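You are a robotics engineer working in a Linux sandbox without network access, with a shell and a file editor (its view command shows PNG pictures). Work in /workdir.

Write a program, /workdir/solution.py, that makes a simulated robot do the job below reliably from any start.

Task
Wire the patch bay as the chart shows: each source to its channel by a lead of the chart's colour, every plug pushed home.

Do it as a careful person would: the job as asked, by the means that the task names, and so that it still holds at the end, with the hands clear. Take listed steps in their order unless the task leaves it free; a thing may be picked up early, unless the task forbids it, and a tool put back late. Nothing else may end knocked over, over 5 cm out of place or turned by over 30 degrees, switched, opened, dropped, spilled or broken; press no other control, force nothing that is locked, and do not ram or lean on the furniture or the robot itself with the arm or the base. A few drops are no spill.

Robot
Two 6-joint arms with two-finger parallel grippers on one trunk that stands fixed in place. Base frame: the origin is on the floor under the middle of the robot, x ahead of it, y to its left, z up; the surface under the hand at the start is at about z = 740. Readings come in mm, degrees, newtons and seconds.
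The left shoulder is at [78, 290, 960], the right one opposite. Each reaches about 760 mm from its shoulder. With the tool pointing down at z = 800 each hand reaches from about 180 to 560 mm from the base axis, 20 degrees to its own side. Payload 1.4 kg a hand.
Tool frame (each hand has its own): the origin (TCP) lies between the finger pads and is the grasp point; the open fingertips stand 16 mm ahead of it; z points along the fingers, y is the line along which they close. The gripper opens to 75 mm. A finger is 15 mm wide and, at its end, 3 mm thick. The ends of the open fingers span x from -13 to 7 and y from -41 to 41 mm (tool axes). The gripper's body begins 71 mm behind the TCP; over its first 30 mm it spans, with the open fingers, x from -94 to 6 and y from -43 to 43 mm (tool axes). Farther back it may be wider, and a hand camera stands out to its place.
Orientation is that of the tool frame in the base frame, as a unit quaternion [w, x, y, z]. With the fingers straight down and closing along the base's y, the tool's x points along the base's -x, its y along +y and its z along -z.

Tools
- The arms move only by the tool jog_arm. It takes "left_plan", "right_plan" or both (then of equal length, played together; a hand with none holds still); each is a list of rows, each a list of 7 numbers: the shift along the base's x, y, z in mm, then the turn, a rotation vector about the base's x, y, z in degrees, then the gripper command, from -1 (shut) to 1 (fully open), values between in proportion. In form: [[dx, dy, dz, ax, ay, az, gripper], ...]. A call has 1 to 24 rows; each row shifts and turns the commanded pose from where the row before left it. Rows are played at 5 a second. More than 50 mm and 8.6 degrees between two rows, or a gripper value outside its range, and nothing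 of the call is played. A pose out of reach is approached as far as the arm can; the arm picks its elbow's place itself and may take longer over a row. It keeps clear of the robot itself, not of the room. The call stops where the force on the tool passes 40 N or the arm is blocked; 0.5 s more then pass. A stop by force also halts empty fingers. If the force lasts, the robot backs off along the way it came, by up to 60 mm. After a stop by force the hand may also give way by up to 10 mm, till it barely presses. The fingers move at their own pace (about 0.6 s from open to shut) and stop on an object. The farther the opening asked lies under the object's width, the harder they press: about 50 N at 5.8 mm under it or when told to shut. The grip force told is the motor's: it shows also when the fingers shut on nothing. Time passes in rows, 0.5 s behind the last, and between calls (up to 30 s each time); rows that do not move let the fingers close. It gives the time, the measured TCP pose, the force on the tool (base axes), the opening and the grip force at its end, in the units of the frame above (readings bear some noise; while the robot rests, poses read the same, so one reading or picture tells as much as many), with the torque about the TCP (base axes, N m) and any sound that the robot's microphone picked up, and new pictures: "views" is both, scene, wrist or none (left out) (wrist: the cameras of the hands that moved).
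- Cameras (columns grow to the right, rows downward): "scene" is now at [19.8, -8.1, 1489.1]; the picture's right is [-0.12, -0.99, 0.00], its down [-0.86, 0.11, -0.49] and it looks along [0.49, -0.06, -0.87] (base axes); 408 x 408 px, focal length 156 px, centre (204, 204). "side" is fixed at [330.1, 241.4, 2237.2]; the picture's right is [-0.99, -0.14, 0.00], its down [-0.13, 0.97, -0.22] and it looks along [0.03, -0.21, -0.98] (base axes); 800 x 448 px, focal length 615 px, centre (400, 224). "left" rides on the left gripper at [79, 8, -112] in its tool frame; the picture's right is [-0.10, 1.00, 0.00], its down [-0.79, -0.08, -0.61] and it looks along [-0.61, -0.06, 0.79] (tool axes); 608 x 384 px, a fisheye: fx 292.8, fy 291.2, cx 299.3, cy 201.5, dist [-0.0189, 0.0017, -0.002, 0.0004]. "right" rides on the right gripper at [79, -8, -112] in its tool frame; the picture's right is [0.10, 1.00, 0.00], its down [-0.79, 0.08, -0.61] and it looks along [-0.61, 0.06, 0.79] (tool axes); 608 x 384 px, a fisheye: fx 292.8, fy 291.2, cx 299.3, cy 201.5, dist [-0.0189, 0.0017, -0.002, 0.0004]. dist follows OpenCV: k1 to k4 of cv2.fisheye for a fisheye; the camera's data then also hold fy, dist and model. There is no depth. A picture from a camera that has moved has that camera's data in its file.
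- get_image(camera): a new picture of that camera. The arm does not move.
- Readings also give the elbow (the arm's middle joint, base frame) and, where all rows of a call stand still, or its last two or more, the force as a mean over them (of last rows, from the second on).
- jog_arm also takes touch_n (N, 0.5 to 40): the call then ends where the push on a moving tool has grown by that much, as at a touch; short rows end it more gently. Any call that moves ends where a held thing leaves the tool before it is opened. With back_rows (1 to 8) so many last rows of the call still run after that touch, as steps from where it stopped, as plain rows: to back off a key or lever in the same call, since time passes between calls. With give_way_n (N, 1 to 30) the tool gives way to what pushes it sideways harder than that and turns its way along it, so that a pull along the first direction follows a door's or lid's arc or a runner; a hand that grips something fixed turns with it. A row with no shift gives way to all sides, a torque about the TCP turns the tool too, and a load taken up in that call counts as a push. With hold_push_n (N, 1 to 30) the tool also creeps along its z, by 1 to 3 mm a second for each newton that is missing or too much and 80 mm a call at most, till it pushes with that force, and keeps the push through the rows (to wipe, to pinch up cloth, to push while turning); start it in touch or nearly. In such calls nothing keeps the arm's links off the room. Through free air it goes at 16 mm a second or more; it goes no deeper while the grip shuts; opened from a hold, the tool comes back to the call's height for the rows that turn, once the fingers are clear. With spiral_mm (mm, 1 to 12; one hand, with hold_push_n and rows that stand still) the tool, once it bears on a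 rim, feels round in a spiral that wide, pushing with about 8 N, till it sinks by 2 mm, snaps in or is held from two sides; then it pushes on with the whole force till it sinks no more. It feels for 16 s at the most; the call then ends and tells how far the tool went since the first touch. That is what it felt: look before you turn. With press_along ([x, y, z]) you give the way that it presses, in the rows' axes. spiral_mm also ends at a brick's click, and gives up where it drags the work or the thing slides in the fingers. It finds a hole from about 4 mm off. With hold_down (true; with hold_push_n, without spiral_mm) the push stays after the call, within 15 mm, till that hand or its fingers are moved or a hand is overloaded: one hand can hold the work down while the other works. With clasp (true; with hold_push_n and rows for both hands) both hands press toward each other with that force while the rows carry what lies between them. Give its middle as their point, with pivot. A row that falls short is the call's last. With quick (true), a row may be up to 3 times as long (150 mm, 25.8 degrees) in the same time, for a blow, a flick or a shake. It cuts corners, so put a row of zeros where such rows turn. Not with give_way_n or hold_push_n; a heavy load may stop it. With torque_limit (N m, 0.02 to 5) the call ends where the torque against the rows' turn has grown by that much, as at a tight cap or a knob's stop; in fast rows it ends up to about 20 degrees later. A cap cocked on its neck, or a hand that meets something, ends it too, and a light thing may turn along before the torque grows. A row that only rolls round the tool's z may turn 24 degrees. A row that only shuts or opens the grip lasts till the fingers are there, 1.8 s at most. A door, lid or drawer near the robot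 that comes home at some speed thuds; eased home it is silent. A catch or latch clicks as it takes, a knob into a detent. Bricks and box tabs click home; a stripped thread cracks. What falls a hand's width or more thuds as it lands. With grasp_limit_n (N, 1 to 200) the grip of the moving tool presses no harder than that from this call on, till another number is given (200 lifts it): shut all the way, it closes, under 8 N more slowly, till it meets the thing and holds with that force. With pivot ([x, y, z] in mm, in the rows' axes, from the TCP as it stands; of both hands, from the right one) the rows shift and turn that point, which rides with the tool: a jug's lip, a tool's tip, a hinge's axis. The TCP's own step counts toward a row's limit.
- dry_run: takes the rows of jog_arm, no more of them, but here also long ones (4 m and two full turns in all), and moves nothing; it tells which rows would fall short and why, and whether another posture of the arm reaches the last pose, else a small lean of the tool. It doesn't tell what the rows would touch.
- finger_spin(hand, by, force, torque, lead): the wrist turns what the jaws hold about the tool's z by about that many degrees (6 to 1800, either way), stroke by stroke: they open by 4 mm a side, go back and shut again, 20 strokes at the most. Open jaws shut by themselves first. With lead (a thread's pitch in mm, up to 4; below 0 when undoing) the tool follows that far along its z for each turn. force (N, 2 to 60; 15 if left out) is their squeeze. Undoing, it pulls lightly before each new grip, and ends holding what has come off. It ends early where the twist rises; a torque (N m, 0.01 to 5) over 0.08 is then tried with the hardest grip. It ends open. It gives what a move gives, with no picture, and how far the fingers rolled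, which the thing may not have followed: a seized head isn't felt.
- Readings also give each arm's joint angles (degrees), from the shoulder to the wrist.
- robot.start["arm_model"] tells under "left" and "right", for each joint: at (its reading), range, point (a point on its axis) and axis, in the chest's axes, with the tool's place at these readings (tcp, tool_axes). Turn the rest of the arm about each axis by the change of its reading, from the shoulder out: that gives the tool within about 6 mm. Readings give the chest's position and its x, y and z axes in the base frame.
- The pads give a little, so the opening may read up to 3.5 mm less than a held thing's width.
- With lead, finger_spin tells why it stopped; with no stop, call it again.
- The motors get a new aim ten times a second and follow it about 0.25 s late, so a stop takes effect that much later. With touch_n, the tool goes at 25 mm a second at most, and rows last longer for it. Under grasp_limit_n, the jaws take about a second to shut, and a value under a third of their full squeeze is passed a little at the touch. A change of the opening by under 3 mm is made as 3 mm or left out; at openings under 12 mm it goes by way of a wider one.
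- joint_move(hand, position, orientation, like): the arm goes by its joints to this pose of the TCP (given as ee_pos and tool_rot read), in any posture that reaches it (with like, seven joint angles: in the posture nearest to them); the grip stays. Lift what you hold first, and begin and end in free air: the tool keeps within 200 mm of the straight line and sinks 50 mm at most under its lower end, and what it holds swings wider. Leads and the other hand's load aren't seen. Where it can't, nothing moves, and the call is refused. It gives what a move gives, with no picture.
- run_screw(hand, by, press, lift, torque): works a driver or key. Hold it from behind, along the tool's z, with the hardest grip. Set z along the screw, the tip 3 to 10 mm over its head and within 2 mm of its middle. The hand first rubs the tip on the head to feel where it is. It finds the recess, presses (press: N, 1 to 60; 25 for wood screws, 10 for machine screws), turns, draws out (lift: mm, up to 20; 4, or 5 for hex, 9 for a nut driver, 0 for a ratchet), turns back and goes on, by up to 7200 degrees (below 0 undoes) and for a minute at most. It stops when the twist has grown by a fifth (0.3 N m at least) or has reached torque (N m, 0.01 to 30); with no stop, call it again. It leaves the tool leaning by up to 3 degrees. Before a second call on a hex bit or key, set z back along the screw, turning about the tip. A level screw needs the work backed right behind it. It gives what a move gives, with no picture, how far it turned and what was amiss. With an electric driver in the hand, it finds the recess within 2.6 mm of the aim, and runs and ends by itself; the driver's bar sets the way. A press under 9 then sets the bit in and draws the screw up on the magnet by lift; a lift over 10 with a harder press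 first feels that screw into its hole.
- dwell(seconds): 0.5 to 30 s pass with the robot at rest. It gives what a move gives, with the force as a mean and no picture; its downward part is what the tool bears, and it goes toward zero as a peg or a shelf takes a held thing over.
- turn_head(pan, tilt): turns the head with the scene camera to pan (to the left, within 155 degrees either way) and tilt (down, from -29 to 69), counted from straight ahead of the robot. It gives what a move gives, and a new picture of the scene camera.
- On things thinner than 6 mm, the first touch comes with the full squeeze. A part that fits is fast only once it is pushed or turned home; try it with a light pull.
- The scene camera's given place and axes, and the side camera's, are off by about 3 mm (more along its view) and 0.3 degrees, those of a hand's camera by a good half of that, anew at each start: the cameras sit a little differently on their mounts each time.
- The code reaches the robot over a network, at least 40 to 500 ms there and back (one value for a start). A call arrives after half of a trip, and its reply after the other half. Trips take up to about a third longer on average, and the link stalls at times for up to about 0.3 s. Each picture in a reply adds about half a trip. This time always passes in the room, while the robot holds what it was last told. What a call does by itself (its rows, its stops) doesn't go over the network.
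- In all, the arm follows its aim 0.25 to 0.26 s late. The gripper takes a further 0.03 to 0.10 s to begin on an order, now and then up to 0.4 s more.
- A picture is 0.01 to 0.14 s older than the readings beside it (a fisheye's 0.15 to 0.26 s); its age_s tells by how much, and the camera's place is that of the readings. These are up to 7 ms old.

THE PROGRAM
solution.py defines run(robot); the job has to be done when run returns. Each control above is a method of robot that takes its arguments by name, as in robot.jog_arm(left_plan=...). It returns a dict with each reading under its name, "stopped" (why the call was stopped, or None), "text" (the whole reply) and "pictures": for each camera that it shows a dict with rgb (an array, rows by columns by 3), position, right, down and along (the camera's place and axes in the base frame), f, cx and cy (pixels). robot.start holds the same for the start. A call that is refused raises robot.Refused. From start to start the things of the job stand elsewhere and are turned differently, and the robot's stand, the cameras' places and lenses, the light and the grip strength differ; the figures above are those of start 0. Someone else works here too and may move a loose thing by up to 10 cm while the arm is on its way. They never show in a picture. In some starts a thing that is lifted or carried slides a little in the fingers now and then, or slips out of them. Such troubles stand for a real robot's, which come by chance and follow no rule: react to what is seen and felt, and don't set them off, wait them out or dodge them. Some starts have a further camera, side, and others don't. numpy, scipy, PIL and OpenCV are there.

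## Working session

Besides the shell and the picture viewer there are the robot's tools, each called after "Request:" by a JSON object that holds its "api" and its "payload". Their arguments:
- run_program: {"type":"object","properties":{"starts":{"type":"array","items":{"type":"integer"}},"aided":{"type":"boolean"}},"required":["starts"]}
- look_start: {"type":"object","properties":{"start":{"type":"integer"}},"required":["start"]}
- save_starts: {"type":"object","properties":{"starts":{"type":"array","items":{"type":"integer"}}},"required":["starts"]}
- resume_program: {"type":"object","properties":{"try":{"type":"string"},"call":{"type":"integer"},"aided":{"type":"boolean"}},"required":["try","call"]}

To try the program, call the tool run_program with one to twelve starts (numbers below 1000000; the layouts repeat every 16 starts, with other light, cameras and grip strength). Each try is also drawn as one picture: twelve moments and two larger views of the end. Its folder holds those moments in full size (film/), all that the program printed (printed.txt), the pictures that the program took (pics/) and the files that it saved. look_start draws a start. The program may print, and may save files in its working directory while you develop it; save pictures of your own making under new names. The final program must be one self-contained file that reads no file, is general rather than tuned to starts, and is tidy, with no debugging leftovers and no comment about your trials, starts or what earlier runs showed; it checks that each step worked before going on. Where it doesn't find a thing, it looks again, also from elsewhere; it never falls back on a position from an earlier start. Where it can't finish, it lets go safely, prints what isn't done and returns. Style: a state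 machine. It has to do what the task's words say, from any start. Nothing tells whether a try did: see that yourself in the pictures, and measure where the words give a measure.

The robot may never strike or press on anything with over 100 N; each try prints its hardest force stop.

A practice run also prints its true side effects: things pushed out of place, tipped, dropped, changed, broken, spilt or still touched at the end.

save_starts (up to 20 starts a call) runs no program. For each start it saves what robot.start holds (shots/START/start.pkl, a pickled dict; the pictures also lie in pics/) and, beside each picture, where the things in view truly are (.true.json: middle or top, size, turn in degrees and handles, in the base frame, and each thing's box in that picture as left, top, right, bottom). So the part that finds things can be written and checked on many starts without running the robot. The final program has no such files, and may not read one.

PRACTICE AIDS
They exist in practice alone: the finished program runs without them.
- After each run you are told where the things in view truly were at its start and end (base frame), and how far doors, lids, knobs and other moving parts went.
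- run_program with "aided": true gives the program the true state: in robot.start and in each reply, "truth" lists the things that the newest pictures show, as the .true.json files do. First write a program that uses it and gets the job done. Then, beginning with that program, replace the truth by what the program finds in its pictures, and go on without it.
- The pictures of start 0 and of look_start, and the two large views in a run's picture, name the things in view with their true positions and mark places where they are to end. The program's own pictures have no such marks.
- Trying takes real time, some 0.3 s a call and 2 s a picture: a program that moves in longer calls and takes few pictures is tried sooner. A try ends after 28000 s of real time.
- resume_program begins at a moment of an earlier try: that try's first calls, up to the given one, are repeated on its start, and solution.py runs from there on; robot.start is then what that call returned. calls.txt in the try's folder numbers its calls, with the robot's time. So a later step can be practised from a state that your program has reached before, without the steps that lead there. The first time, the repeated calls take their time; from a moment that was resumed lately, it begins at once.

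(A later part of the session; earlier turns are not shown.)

```bash
cd /workdir && python3 work/sum.py 022 | cut -c1-420 | head -150
```

```text
== 022_start161 
  [23] L8r+0 (-67,-85,110)g-7,-10>(-112,68,62) held(x5 p1.2 b5.5) e3 s20/24/26/28/29/29 D28 s29 s31/34 D30 mate(-125,12,67) [74] U6r+0 (-125,12,67) e3 s23/33/33 D31 
  [99] L7l+0 (170,304,-104)g7,30>(-124,17,60) bot(10 q0.8) bot(-6 q0.8) held(x-4 p-2.0 b4.0) e3 s32/32 D31 mate(-107,98,-31) [136] U9r+0 (-107,98,-31) !!138:PICK: the yellow plug isn't where it was!! mate(-100,102,-28) [152] U9r+0 (-100,102,-28)g0,-10 !!154:PICK: the yellow plug isn't where it was!! mate(-132,145,-158) [168] U9r+0 SHIFTl (-132,145,-158)g5,0,-180 !!169:PICK: the yellow plug isn't where it was!! mate(-
== 022_start162 
  [24] U6r+0 (-92,50,57)>(-124,61,60) bot(6 q0.6) bot(-6 q0.7) held(x-6 p0.1 b9.0) e3 s21/32/31 D31 mate(-131,76,72) [59] L8r+0 (-131,76,72) e3 s27/31/32/33 D31 
  [85] L5l+0 (-188,170,-81)>(-106,200,62) held(x6 p2.9 b4.9) e5 s27/35/35 D31 mate(-91,168,83) [116] U7r+0 (-91,168,83) e3 s23/32/31 D30 
  [143] L2r+0 (-131,-186,113)g0,-30>(-104,236,60) e3 s23/32/32 D31 mate(-109,242,56) [173] U1l+0 (-109,242,56) bot(9 q0.5) held(x8 p-0.1 b5.4) e11 s36/38 D31 
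  [211] L7r+47 (-84,-277,97)g0,-30>(-90,-287,-62) bot(-6 q0.8) e3 s23/29/28 D29 mate(-108,-253,-62) [246] U9r+0 (-108,-253,-62) e3 s21/31/33/31 D31 
  [272] U8l-47 (96,295,-62)>(-112,68,62) e3 s24/27/34/33 D32 mate(-153,20,91) [305] L9r+47 (-153,20,91) !!306:PICK: the yellow plug isn't where it was!! mate(-155,20,90) [311] L9r+47 (-155,20,90)g0,-10 e3 !!326:SEAT: the left arm: stopped in row 5 (left hand): the force on the too!! D16 s14 s28/30/29 D29 s30 s30/28 D29 
  [367] U2r+0 SHIFTr (154,-291,126)g20,-14,-40>(-104,236,60) bot(12 q0.7) !!380:PICK: the fingers didn't close on the plug alone!! 
  [386] U2r+0 (162,-281,82)g-7,-20>(-104,236,60) e3 s22/29/33/32 D30 mate(-98,202,88) [418] L4r+0 (-98,202,88)g-7,-10 e3 s22/29/32/32 D30 
  [445] L6r-47 (36,-330,91)g0,-20>(-90,-244,-62) e3 s24/33 !!468:SEAT: the right arm: stopped in row 13 (right hand): the force on the !! D29 mate(-126,-208,-69) [477] U4r+0 (-126,-208,-69) e4 s22/31/32 D31 
  [504] L3l+0 (-190,273,-89)>(-90,287,62) e4 s28/36 D30 mate(-122,215,67) [535] U5r+0 (-122,215,67) bot(-6 q0.5) bot(-1 q0.5) held(x6 p2.0 b7.3) e3 s26/30/31 D31 
  [568] L1l-47 (-8,301,-90)>(-90,375,62) held(x5 p3.4 b5.0) e5 s25/35/38 D32 mate(-148,296,91) [600] U3r+0 (-148,296,91) e3 s31/31 D30 
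  INSPECT 14:17 14:28 D29 s31 s32 !!644:SEAT: the right arm: stopped in row 11 (right hand): the arm was block!! D29 
  INSPECT 7:28 !!664:The bay is wired as the chart shows.!! END t=1996 real=4845
== 022_start164 
  [23] L3r+0 (-136,-18,114)g0,-10>(-124,-17,-60) e3 s28/33/35 D30 mate(-140,-39,-68) [53] U5l+0 (-140,-39,-68) e5 s35/35 D31 
  [81] L4l+0 (-106,168,-99)>(-124,149,60) e3 s23/34/34 D31 mate(-137,176,71) [109] U2r+0 (-137,176,71) e3 s24/33/34 D31 
  [135] L5l-47 (-61,343,-90)>(-106,200,62) bot(8 q0.8) e3 s23/26/28/28 D27 s26 s28 !!180:SEAT: the left arm: stopped in row 15 (left hand): the force on the to!! D27 s28 s31 !!197:SEAT: the left arm: stopped in row 7 (left hand): the force on the too!! D28 mate(-98,166,57) [206] U7r+0 (-98,166,57) !!208:PICK: the yellow plug isn't where it was!! mate(-101,168,59) [213] U7l-22 (-101,168,59)g0,-10 !!215:PICK: the yello
  [342] U4l+0 (-172,274,-80)>(-90,244,62) e3 s35/35 D30 mate(-114,193,69) [369] L6r+0 (-114,193,69) e3 s23/33 !!388:SEAT: the right arm: stopped in row 10 (right hand): the arm was block!! D30 
  [396] U3r+0 (-173,-196,89)g0,-20>(-120,193,60) e3 s27/34/34 D30 mate(-125,212,67) [426] L1l+0 (-125,212,67)g0,-20 e3 s28/36 D31 
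  [452] L2l-47 SHIFTr (123,-315,72)g35,-7,-20>(-90,332,62) held(x-5 p8.0 b7.4) 
  [474] L2l-47 (-155,350,47)>(-90,332,62) e5 s26/34/34 D32 mate(-80,203,76) [504] U1l+0 (-80,203,76)g-7,-20 bot(2 q0.5) e4 s25/36/34 D30 
  [530] L7r+47 (-118,-188,96)g0,-20>(-90,-288,-62) e5 s34/31 D28 s31 s31/40 D29 s28 s29 !!584:SEAT: the right arm: stopped in row 8 (right hand): the force on the t!! D29 mate(-107,-249,-66) [593] U9r+0 (-107,-249,-66) e3 s23/32 !!611:SEAT: the right arm: stopped in row 11 (right hand): the arm was block!! D30 
  [619] L8r+0 (10,-298,89)g0,-20>(-90,-332,-62) held(x-6 p-0.5 b8.7) e4 s17/19/20/21/21/22/23/24 D23 s24 s27/30/32/32 D30 mate(-120,-282,-72) [672] U6r+0 (-120,-282,-72) e3 s19/21/21/26/30/31 D30 
  [700] U8r+0 SHIFTl (134,312,-103)g35,7,20>(-90,-332,-62) held(x-0 p8.7 b5.7) 
  [720] U8r+0 (-114,377,52)>(-90,-332,-62) e3 s21/30/30 D29 s31 s30/32/32 D29 s32 s32/33 D29 mate(-155,-267,-83) [785] L9r+47 (-155,-267,-83) e3 s22/32/34 D29 s31 s32/32 D28 s31 s30/33/44 D29 
  INSPECT 1:28 13:27 7:28 D28 s30 s33/32 D28 s32 s32/34 D29 
  INSPECT 1:28 13:27 8:28 !!895:The bay is wired as the chart shows.!! END t=2517 real=6384
== 022_start165 
  [22] U6r+0 (-116,-18,117)g0,-10>(-123,60,60) bot(6 q0.7) e4 s22/33/32 D30 mate(-125,75,70) [59] L8r+0 (-125,75,70) e5 s25/32/32 D30 
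  [86] U1r+47 (-190,-228,75)>(-124,71,-60) bot(-8 q0.7) held(x-4 p-10.9 b6.5) e3 s23/30/32/31 D29 mate(-101,61,-54) [122] L2l+0 (-101,61,-54) e3 s22/28/32/33 D30 
  [149] U8r+0 (-111,-244,82)>(-89,-332,-62) held(x-11 p-11.0 b6.0) !!156:PICK: the yellow plug sits badly in the fingers!! 
  [165] U8r+0 (-78,-247,75)>(-111,68,62) e3 s20/31/31 D30 mate(-128,18,73) [195] L9r+0 (-128,18,73) e3 s22/31/31 D30 
  [220] L7l+0 (-38,298,-79)>(-123,17,60) e3 s32/31 D29 mate(-103,34,53) [249] U9r+0 (-103,34,53) e3 s22/31/31 D29 s29 s32/32 D29 s33 s32/33 D29 
  [307] U7l+0 (218,301,-91)g7,30>(-123,17,60) held(x-4 p0.7 b4.0) e4 s30/30 D29 s30 s32/31 D28 s31 s32/32 D28 mate(-150,52,81) [370] L5r+0 (-150,52,81) e3 s31/31 D30 
  [396] U2r+0 (128,-335,105)g-7,-40>(-124,26,-60) bot(-6 q0.8) bot(12 q0.7) e3 s31/31 D29 s30 s33/33 D29 s32 s32/31 D29 mate(-92,-21,-62) [470] L4l+0 (-92,-21,-62)g0,-10 bot(15 q0.8) held(x-3 p-6.9 b7.4) e5 s23/32/32 D29 
  [505] L6r-47 (26,-314,86)>(-90,-243,-62) e6 s26 !!531:SEAT: the right arm: stopped in row 12 (right hand): the force on the !! D28 s31 !!547:SEAT: the right arm: stopped in row 13 (right hand): the force on the !! D26 s29 s33 !!564:SEAT: the right arm: stopped in row 12 (right hand): the force on the !! D29 mate(-140,-201,-71) [573] U4l+0 (-140,-201,-71) e4 s20/28/31/31 D30 
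  [603] L3l+0 (-129,266,-99)g0,10>(-90,287,62) e3 s26/33/31 D30 mate(-132,231,69) [632] U5r+0 (-132,231,69) bot(-14 q0.7) bot(6 q0.3) held(x6 p2.4 b9.9) e3 s22/30/31 D29 
  [666] L1l-47 (48,316,-90)>(-89,375,62) e5 s17/23/28/36/34 D32 mate(-114,331,63) [701] U3l+0 (-114,331,63) e3 s27/32/33 D29 s32 s32/32 D29 s34 s32/32 D29 
  INSPECT 6:28 7:28 8:28 !!770:The bay is wired as the chart shows.!! END t=2107 real=5217
== 022_start166 
  [23] L6r+0 (-37,119,93)g-7,-10>(-124,61,60) e3 s24/33/32 D31 mate(-146,85,72) [52] U4r+0 (-146,85,72) e3 s23/32/31 D31 
  [77] U7l-47 (-10,304,-95)>(-112,112,62) e3 s24/29/35 D32 mate(-126,68,77) [108] L5r+0 (-126,68,77) bot(-2 q0.5) held(x2 p-9.9 b6.3) e3 s20/30/32/31 D30 
  [135] L3l+0 (-124,245,-86)>(-90,288,62) e5 s24/34/32 D31 mate(-113,231,64) [166] U5r+0 (-113,231,64) e3 s22/27/32/32 D31 
  [194] U1r+22 (-75,-164,108)g0,-30>(-102,281,60) e3 s23/32/31 D30 mate(-94,300,56) [225] L2r+0 (-94,300,56) e3 s30/31 D30 
  [250] L4r-47 (147,-313,51)g-7,-30>(-112,-156,-61) 
  [252] L4r-47 (162,-311,53)g-14,-30>(-112,-156,-61) bot(-10 q0.8) e12 s28 !!293:SEAT: the right arm: stopped in row 12 (right hand): the force on the !! D24 s26 s31 !!310:SEAT: the right arm: stopped in row 12 (right hand): the force on the !! D28 s30 s31/32 D30 mate(-124,-123,-64) [337] U2r+0 (-124,-123,-64) e4 s26/32/32 D30 
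  [363] U6r+0 (47,-289,103)g-7,-40>(-124,-149,-60) e4 s27/32 !!386:SEAT: the right arm: stopped in row 11 (right hand): the arm was block!! D30 mate(-124,-150,-67) [395] L8r+0 (-124,-150,-67) bot(7 q0.8) e3 s26/32/31 D30 
  [426] L7r+47 (-65,-287,93)g0,-30>(-90,-288,-61) held(x-6 p-1.0 b5.6) e3 s20/23/24/27/29/32/30 D29 mate(-142,-237,-75) [458] U9r+0 (-142,-237,-75) e3 s29/32/32 D29 s31 s31/30 D29 
  [500] L1l-47 (58,297,-102)>(-90,376,62) e6 s23/33/35 D32 mate(-126,331,74) [534] U3r+0 (-126,331,74) e4 s22/26/30/30 D30 
  [563] U8r+0 SHIFTl (158,315,-112)g48,7,30>(-90,-332,-62) held(x-0 p-5.0 b1.4) 
  [584] U8r+0 (-117,419,36)>(-90,-332,-62) e3 s22/32/31 D29 mate(-73,-231,-83) [616] L9r+47 (-73,-231,-83)g7,30 bot(10 q0.7) held(x-0 p0.4 b3.1) e3 s22/31/32 D29 
  INSPECT 12:28 6:28 12:28 !!657:The bay is wired as the chart shows.!! END t=1892 real=4812
== 022_start168 
  [23] L6r+0 (-56,117,93)g0,-10>(-123,61,60) e4 s22/23/32/33 D31 mate(-137,84,68) [54] U4r+0 (-137,84,68) e5 s27/34/33 D31 
  [81] L4r+47 (-157,-174,68)>(-112,-156,-62) e3 s19/26/28/29 D28 s27 s29/27 D28 !!129:REGRIP: the red plug doesn't show between the fingers!! D27 s27 s31/28 D30 mate(-123,-124,-68) [151] U2l+0 (-123,-124,-68) e3 s28/35 D30 
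  [177] U6r+0 (11,-300,91)g0,-10>(-124,-149,-59) e6 s21/32/31 D30 mate(-126,-174,-67) [210] L8r+0 (-126,-174,-67) e3 s23/30/31/32 D30 
  [237] U8r+0 (-85,-335,94)g0,-30>(-89,-332,-62) bot(-7 q0.7) e7 s18/28/29/29 D30 mate(-121,-276,-73) [280] L9r+0 (-121,-276,-73) e3 s29/29 D30 
  [304] L7l+0 (-107,260,-99)>(-111,112,62) e1 !!323:ENTER: the left arm can't reach [ 409. -176.  792.]!! e1 !!329:ENTER: the left arm can't reach [ 408. -176.  792.]!! 
  [342] U9r+0 (-133,342,59)>(-89,-376,-62) bot(-8 q0.6) e3 s20/21/22/23/26/27/31/30 D30 mate(-120,-331,-72) [387] L7r+0 (-120,-331,-72) e3 s20/20/32/34 D30 
  [413] L5l+0 (141,313,-92)g0,10>(-124,105,60) e4 s25/35/34 D31 mate(-106,126,58) [445] U7r+0 (-106,126,58) bot(-3 q0.4) e3 s26/30/29 D30 
  [472] L3l+0 (-182,178,-80)g0,-10>(-90,288,62) e3 s29/34 D31 mate(-123,220,69) [500] U5r+0 (-123,220,69) e3 s23/32/34 D30 
  [527] U3r+0 (173,-316,76)g-7,-20>(-120,193,60) held(x-6 p-0.4 b4.7) e4 s21/32/30 !!555:SEAT: the left arm: the arm would meet the other arm!! D31 mate(-139,201,70) [565] L1l+0 (-139,201,70)g0,-20 [566] L1l+0 (-144,200,74)g7,-30 e4 s31/34 D30 
  [591] L2l-47 (7,308,-100)g0,10>(-90,332,62) e3 s23/26/34/31 D32 mate(-118,287,69) [623] U1l+0 (-118,287,69)g0,-10 bot(7 q0.5) e6 s29/35 D30 
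  INSPECT 3:28 D30 
  INSPECT 3:28 !!675:The bay is wired as the chart shows.!! END t=1982 real=4629
== 022_start169 
  [23] U4r+0 (-76,-28,71)>(-124,-61,-60) e3 s22/30/32/34 D31 mate(-147,-80,-75) [54] L6r+0 (-147,-80,-75)g0,10 e3 s24/31/32/34 D31 
  [80] L5r+0 (-138,258,-66)g0,30>(-124,-105,-60) e3 s27/30/32 D31 mate(-134,-142,-65) [109] U7r+0 (-134,-142,-65) e3 s24/34/33 D31 
  [134] L3l+0 (-107,167,-103)>(-90,288,62) e3 s35/35 D31 mate(-120,231,64) [162] U5r+0 (-120,231,64) e3 s22/32/32 D31 
  [188] L2r+22 (-148,-184,102)g0,-30>(-104,237,60) 
  [189] L2r+22 (-147,-172,111)g0,-40>(-104,237,60) bot(6 q0.7) held(x6 p2.9 b7.3) e3 s20/29/32/33 D30 mate(-111,258,50) [226] U1l+0 (-111,258,50) e3 s26/34/33 D32 
  [251] L7r+47 (-61,-310,75)g0,-20>(-90,-288,-62) e3 s32/23 D30 mate(-111,-246,-62) [279] U9r+0 (-111,-246,-62) e3 s22/28/32/33 D30 
  [305] L4l-47 (28,287,-87)>(-90,244,62) e3 s20/32/32 D32 mate(-114,198,71) [335] U2r+0 (-114,198,71)g0,10 bot(-10 q0.5) bot(-4 q0.4) held(x-2 p-11.7 b-0.5) !!349:PICK: the red plug sits badly in the fingers!! mate(-115,225,77) [358] U2r+0 (-115,225,77) bot(-8 q0.5) e3 s23/33/31 D30 
  [391] U3r+0 (138,-297,92)g-14,-30>(-90,288,62) 
  [393] U3r+0 SHIFTr (147,-289,93)g20,-21,-10>(-90,288,62) held(x-1 p23.5 b2.1) 
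  [410] U3r+0 (-123,-412,-54)>(-90,288,62) e3 s26/31/33/32 D30 mate(-135,238,65) [442] L1l-47 (-135,238,65)g0,-20 e5 s25/34/34 D32 
  [469] L8r+0 (43,-341,89)g-7,-20>(-90,-332,-62) e4 s22/30/33/34 D30 mate(-116,-270,-66) [502] U6r+0 (-116,-270,-66) e3 s24/24/30/33/32 D30 
  [529] U8r+0 SHIFTl (140,326,-101)g48,7,20>(-90,-332,-62) held(x4 p-6.7 b6.0) 
  [548] U8r+0 (-119,390,64)>(-90,-332,-62) held(x-7 p0.9 b7.7) e4 s20/24/28/31 !!575:SEAT: the right arm: stopped in row 11 (right hand): the arm was block!! D30 mate(-112,-287,-70) [584] L9r+47 (-112,-287,-70) e4 s23/31/35 D29 s30 s32/31 D29 s30 s30/31/37 D30 
  INSPECT 11:25 !!656:The bay is wired as the chart shows.!! END t=1926 real=4749
== 022_start170 
  [26] L3r+0 (-155,70,107)>(-124,-17,-60) e3 s29/32/32 D30 mate(-122,-34,-58) [56] U5l+0 (-122,-34,-58) e3 s25/34/35 D31 
  [82] L2r+0 (-107,-147,94)>(-112,-68,-62) e3 s22/32/32 D31 mate(-122,-21,-63) [112] U1l+0 (-122,-21,-63) e5 s24/34/33 D32 
  [141] L4r+0 (102,-344,90)g-14,-20>(-112,-156,-62) e3 s32/32 D30 mate(-126,-110,-63) [171] U2r+0 (-126,-110,-63) e4 s32/32 D30 
  [196] L5l-47 (-7,291,-81)>(-124,-105,-60) e5 s24/30/32/33 D29 mate(-127,-123,-56) [232] U7r+0 (-127,-123,-56) e3 s21/32/32 D31 
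  [257] U4l+0 (-134,254,-97)>(-90,243,62) !!259:PICK: the blue plug isn't where it was!! 
  [264] U4l+0 (-128,256,-136)g0,40>(-90,243,62) bot(12 q0.7) !!278:PICK: the fingers didn't close on the plug alone!! SEARCH 
  [308] U4r+0 (13,-279,88)g0,-10>(-112,-156,-62) e2 s26/33/33 D30 mate(-115,-90,-64) [338] L6l+0 (-115,-90,-64) !!347:PICK: the fingers didn't close on the plug alone!! mate(-122,-131,-73) [353] L6l+0 (-122,-131,-73) e2 s23/33/33 D30 
  [382] L7r+47 (-90,-212,50)>(-90,-287,-62) bot(7 q0.7) held(x-7 p-0.9 b8.7) e6 s26/33/32 D30 mate(-111,-246,-65) [420] U9r+0 (-111,-246,-65) e4 s22/31 !!439:SEAT: the right arm: stopped in row 11 (right hand): the arm was block!! D30 
  [447] L1l-47 (33,299,-101)g0,10>(-90,376,62) e3 s18/23/26/28/32/34 !!480:CHECK: the bay's front doesn't show!! D30 mate(-144,294,93) [486] U3r+0 (-144,294,93)g0,-10 !!489:PICK: the red plug isn't where it was!! mate(-143,300,91) [496] U3l+0 (-143,300,91)g0,-20 held(x1 p-2.3 b2.3) e3 s28/33/34 D30 
  [523] L8r+0 SHIFTl (-108,238,-109)g20,0,0>(-90,-331,-62) bot(6 q0.8) bot(-6 q0.8) held(x-3 p24.2 b3.0) 
  [547] L8r+0 (-186,25,-54)g0,10>(-90,-331,-62) !!551:PICK: the right arm: the arm would meet the robot's body!! 
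  [557] L8r+0 (-116,233,24)>(-90,-331,-62) e4 s22/32 !!581:SEAT: the right arm: stopped in row 11 (right hand): the arm was block!! D30 mate(-114,-298,-64) [590] U6r+0 (-114,-298,-64) e4 s27/32 !!610:SEAT: the right arm: stopped in row 11 (right hand): the arm was block!! D28 s32 s31 !!627:SEAT: the right arm: stopped in row 11 (right hand): the arm was block!! D30 
  [635] U8r+0 SHIFTl (150,297,-66)g48,0,0>(-90,-331,-62) 
  [638] U8r+0 SHIFTl (156,291,-72)g48,0,10>(-90,-331,-62) 
  [656] U8r+0 (-122,220,53)>(-90,-331,-62) !!659:PICK: the yellow plug isn't where it was!! 
  [666] U8r+0 (-117,224,53)g0,-10>(-90,-331,-62) !!669:PICK: the yellow plug isn't where it was!! 
  [676] U8r+0 (-117,222,52)g0,10>(-90,-331,-62) !!679:PICK: the yellow plug isn't where it was!! 
  [686] U8r+0 (-115,224,52)g-7,0>(-90,-331,-62) !!689:PICK: the yellow plug isn't where it was!! 
  [696] U8r+0 (-116,223,52)g7,0>(-90,-331,-62) !!699:PICK: the yellow plug isn't where it was!! 
  [706] U8r+0 (-116,224,53)g-7,-10>(-90,-331,-62) e3 s21/30 !!730:SEAT: the right arm: stopped in row 10 (right hand): the arm was block!! D29 s31 s30 !!747:SEAT: the right arm: stopped in row 10 (right hand): the arm was block!! D28 s30 s29 !!764:SEAT: the right arm: stopped in row 10 (right hand): the arm was block!! D28 CAPPED !!777:Not done: channel 9 lacks its yellow plug!! END t=2498 real=5202
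== 022_start172 
  [19] U4r+0 (-143,18,114)>(-112,-156,-62) e3 s31/34 D31 mate(-124,-116,-73) [48] L6l+0 (-124,-116,-73) held(x-3 p2.0 b4.0) e3 s31/36 D31 
  [74] U8l+0 (-82,275,-86)>(-112,68,62) e3 s22/33/35 D31 mate(-147,18,80) [104] L9r+0 (-147,18,80) bot(3 q0.5) e1 !!115:ENTER: the right arm: stopped in row 7 (right hand): the arm was block!! e1 !!122:ENTER: the right arm: stopped in row 6 (right hand): the arm was block!! mate(-126,-102,84) [134] L9r+22 (-126,-102,84) !!145:ENTER: the yellow plug doesn't show between the fingers!! !!151:ENTER: the yellow plug doesn
  [283] L8r+47 SHIFTl (155,386,-115)g5,0,-180>(-90,-331,-62) held(x-8 p-39.5 b0.5) !!290:SHIFT: there is no place to lay the lead!! 
  [295] L8r+47 SHIFTl (194,370,-112)g5,0,-180>(-90,-331,-62) bot(-6 q0.8) held(x-8 p-40.2 b0.7) !!307:SHIFT: there is no place to lay the lead!! 
  [312] L8r+47 SHIFTl (155,386,-113)g5,0,170>(-90,-331,-62) held(x-6 p-38.6 b0.6) SEARCH SEARCH 
  [354] L8r+47 (34,-247,49)g7,-10>(-124,-27,60) bot(4 q0.4) e1 !!369:ENTER: the blue plug doesn't show between the fingers!! e1 !!377:ENTER: the blue plug doesn't show between the fingers!! 
  [390] U6r+22 (-114,-363,-42)>(-124,61,60) e2 s30/29 D30 mate(-101,8,125) [420] L8r+47 SHIFTr (-101,8,125)g5,0,-20 !!422:PICK: the blue plug isn't where it was!! mate(-100,6,123) [435] L8r+47 SHIFTr (-100,6,123)g5,-7,-30 !!436:PICK: the blue plug isn't where it was!! mate(-99,6,124) [449] L8r+47 SHIFTr (-99,6,124)g5,0,-20 !!450:PICK: the blue plug isn't where it was!! mate(-98,6,125) 
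  [463] U9r+0 (0,-248,33)>(-102,-280,-60) held(x-7 p-1.1 b6.0) e5 s22/32/30 D29 s32 s33/35 D29 s33 s32/34 D29 mate(-120,-278,-87) [527] L7r+0 (-120,-278,-87) e9 s22/28/32/31 D29 s28 s32/32 D29 s28 s31 !!588:SEAT: the yellow plug doesn't show between the fingers!! D29 
  INSPECT 17:27 !!603:Not done: source 1 lacks its red plug; channel 2 lacks its red plug; source 2 lacks its red plug; channel 4 la!! END t=1708 real=5295
== 022_start173 
  [22] L3r+0 (-129,-22,77)>(-123,-17,-60) e3 s23/33/34 D31 mate(-121,-37,-58) [52] U5l+0 (-121,-37,-58) bot(10 q0.7) bot(-6 q0.8) held(x-7 p1.7 b5.9) e3 s26/36/38 D32 
  [84] L5l-47 (-138,181,-85)>(-106,200,62) bot(7 q0.8) e3 s24/29/33/34 D30 mate(-112,197,62) [119] U7r+0 (-112,197,62) !!123:PICK: the yellow plug isn't where it was!! mate(-112,203,60) [129] U7l+0 (-112,203,60) bot(7 q0.5) bot(-11 q0.7) e4 s36/37 D31 
  [166] L4r+0 (-100,-184,107)g0,-10>(-111,-155,-62) e3 s26/32/32 D30 mate(-138,-115,-71) [195] U2l+0 (-138,-115,-71) e4 s31/36 D32 
  [222] U3r+0 (232,-298,99)g-7,-40>(-111,-111,-62) bot(-19 q0.8) held(x4 p-13.4 b14.9) !!237:PICK: the red plug sits badly in the fingers!! 
  [251] U3l+0 (-121,-286,-90)g0,10>(-111,-111,-62) bot(-6 q0.8) e4 s28/35/34 D31 mate(-140,-59,-73) [290] L1l+0 (-140,-59,-73) bot(12 q0.5) held(x6 p1.7 b5.5) e3 s21/27/27/29/31/35 D28 s37 s39/41 D31 
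  [341] L6r+0 (-189,257,172)g-7,-50>(-89,-243,-62) bot(-14 q0.8) !!356:PICK: the fingers didn't close on the plug alone!! 
  [364] L2l-47 (32,293,-95)g0,10>(-90,331,62) e3 s25/33/39 D32 mate(-108,285,62) [393] U1l+0 (-108,285,62) bot(7 q0.6) e3 s28/36 !!417:SEAT: the left arm: stopped in row 11 (left hand): the arm was blocked!! D31 
  [425] L6r+0 (-179,275,78)>(-89,-243,-62) bot(-10 q0.7) e6 s25/32/31 D30 mate(-117,-164,-68) [467] U4l+0 (-117,-164,-68) e5 s25/32/36 D30 
  [497] U6r+0 (110,-323,103)g0,-20>(-89,-243,-62) e3 s28/31/31 D30 mate(-116,-188,-69) [528] L8l+0 (-116,-188,-69) e4 s25/36/36 D30 
  [557] L7r+47 (-13,-326,79)>(-90,-287,-62) e4 s20/28 !!579:SEAT: the right arm: stopped in row 8 (right hand): the force on the t!! D28 !!591:REGRIP: the right arm: stopped in row 1 (right hand): the force on the!! D29 s27 !!604:SEAT: the right arm: stopped in row 9 (right hand): the force on the t!! D28 mate(-111,-240,-65) [613] U9r+0 (-111,-240,-65) e3 s26/31/31 D30 
  [639] U8r+0 SHIFTl (154,347,-121)g20,-7,-180>(-90,-332,-62) 
  [641] U8r+0 SHIFTl (169,345,-117)g20,-14,170>(-90,-332,-62) held(x-11 p-22.4 b0.5) 
  [659] U8r+0 (-121,267,32)g0,10>(-90,-332,-62) held(x-1 p0.8 b3.2) e3 s20/27/30/30 D30 mate(-61,-318,-49) [692] L9r+47 (-61,-318,-49) e4 !!707:SEAT: the left arm: stopped in row 5 (left hand): the force on the too!! D12 s14 s21/26/28/24/26/26 !!729:SEAT: the yellow plug doesn't show between the fingers!! D29 
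  INSPECT 13:28 13:28 !!749:Not done: the plug in channel 5 isn't home!! END t=2051 real=4914
== 022_start174 
  [23] U4r+0 (-84,-78,85)>(-124,-61,-60) e5 s26/32/32 D30 mate(-128,-77,-67) [55] L6r+0 (-128,-77,-67) e3 s22/32/31 D30 
  [80] L4r-47 (-168,-237,96)g0,-30>(-112,-156,-62) bot(-6 q0.8) bot(7 q0.8) held(x7 p1.1 b7.2) e3 s23/34 !!107:SEAT: the right arm: stopped in row 13 (right hand): the force on the !! D30 mate(-149,-85,-68) [116] U2l+0 (-149,-85,-68) e5 s32/35 D31 
  [145] U6r+0 (-146,211,-66)g0,30>(-90,-244,-62) e5 s21/26/31/31 D31 mate(-123,-186,-69) [179] L8r+0 (-123,-186,-69) e8 s22/29/30/31 D30 
  [213] U8r+0 (-56,-356,102)g0,-40>(-90,-332,-62) held(x-6 p-0.5 b3.2) e5 s24/30 !!236:SEAT: the right arm: stopped in row 11 (right hand): the arm was block!! D30 mate(-136,-287,-75) [245] L9r+0 (-136,-287,-75) e3 s21/27/32/31 D30 
  [271] U9r+0 (-79,215,-77)g7,30>(-90,-375,-62) held(x-2 p-0.3 b4.1) e3 s28 !!293:SEAT: the right arm: stopped in row 11 (right hand): the arm was block!! D29 mate(-95,-250,-89) [302] L7r+0 (-95,-250,-89)g7,10 e3 s26/32 !!321:SEAT: the right arm: stopped in row 11 (right hand): the arm was block!! D30 
  [329] L5l+0 (123,296,-111)g7,20>(-106,199,62) bot(9 q0.7) !!338:PICK: the left arm: the arm can't take that pose from this posture!! 
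  [344] L5l+0 (122,291,-80)>(-106,199,62) !!352:PICK: the fingers didn't close on the plug alone!! 
  [358] L5l+0 (123,291,-89)g0,10>(-106,199,62) bot(7 q0.8) e6 !!384:SEAT: the right arm: joint 4 at its end (1 is at the shoulder)!! D10 s15 s30/38 D30 mate(-113,146,58) [409] U7r+0 (-113,146,58)g0,10 e3 s27/32/32 D30 
  [435] L3r+0 (65,-363,77)g-7,-10>(-120,192,60) !!437:PICK: the blue plug isn't where it was!! 
  [443] L3r+0 (-11,-423,21)>(-120,192,60) e24 s31/32 D31 mate(-143,220,83) [501] U5r+0 (-143,220,83) e2 s20/32/32 D31 
  [526] U3r+0 SHIFTr (130,-323,115)g5,-14,-30>(-120,192,60) held(x-2 p39.0 b1.1) 
  [545] U3r+0 (-119,-390,-44)>(-120,192,60) e4 s22/29/32/32 D31 mate(-131,206,69) [578] L1l+0 (-131,206,69)g0,-20 e5 s26/36/38 D31 
  [605] L2l-47 (13,294,-91)>(-90,332,62) e8 s22/32/36 D31 mate(-114,289,69) [643] U1l+0 (-114,289,69)g0,-10 bot(8 q0.6) e5 s29/37 D30 
  INSPECT 16:27 !!687:The bay is wired as the chart shows.!! END t=2003 real=4626
== 022_start175 
  [23] U4r+0 (-85,56,81)>(-124,-61,-60) e4 s32/31 D31 mate(-132,-81,-67) [52] L6l+0 (-132,-81,-67) held(x4 p2.1 b4.4) e5 s24/28/34 D31 
  [81] U7l+0 (-18,302,-87)>(-112,112,62) e5 s23/34/36 D30 mate(-92,-17,97) [113] L5r+0 (-92,-17,97)g-7,-20 !!115:PICK: the yellow plug isn't where it was!! mate(-96,-19,96) [120] L5r+0 (-96,-19,96)g0,-20 !!121:PICK: the yellow plug isn't where it was!! mate(-94,-19,96) [126] L5r+0 (-94,-19,96)g0,-30 held(x-3 p-1.1 b4.4) e4 s22/28/30/31 D30 
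  [153] L2l+0 (-88,178,-77)>(-104,237,60) e4 s25/35/35 D30 mate(-114,256,57) [183] U1l+0 (-114,256,57) bot(8 q0.5) e3 s29/35 D31 
  [213] L4r+47 (-162,-186,87)>(-112,-156,-62) e3 s24/25 !!234:SEAT: the right arm: stopped in row 15 (right hand): the force on the !! D24 s24 s29/29 D29 s28 s29 !!267:SEAT: the right arm: stopped in row 8 (right hand): the force on the t!! D29 mate(-116,-125,-60) [276] U2r+0 (-116,-125,-60) bot(-6 q0.8) e6 s22/31/30 D30 
  [311] L3l+0 (-179,294,-79)>(-90,288,62) e3 s29/34 D30 mate(-125,226,66) [340] U5r+0 (-125,226,66) bot(-7 q0.5) bot(-1 q0.5) held(x-1 p-0.7 b2.9) e4 s27/30/30 D31 
```

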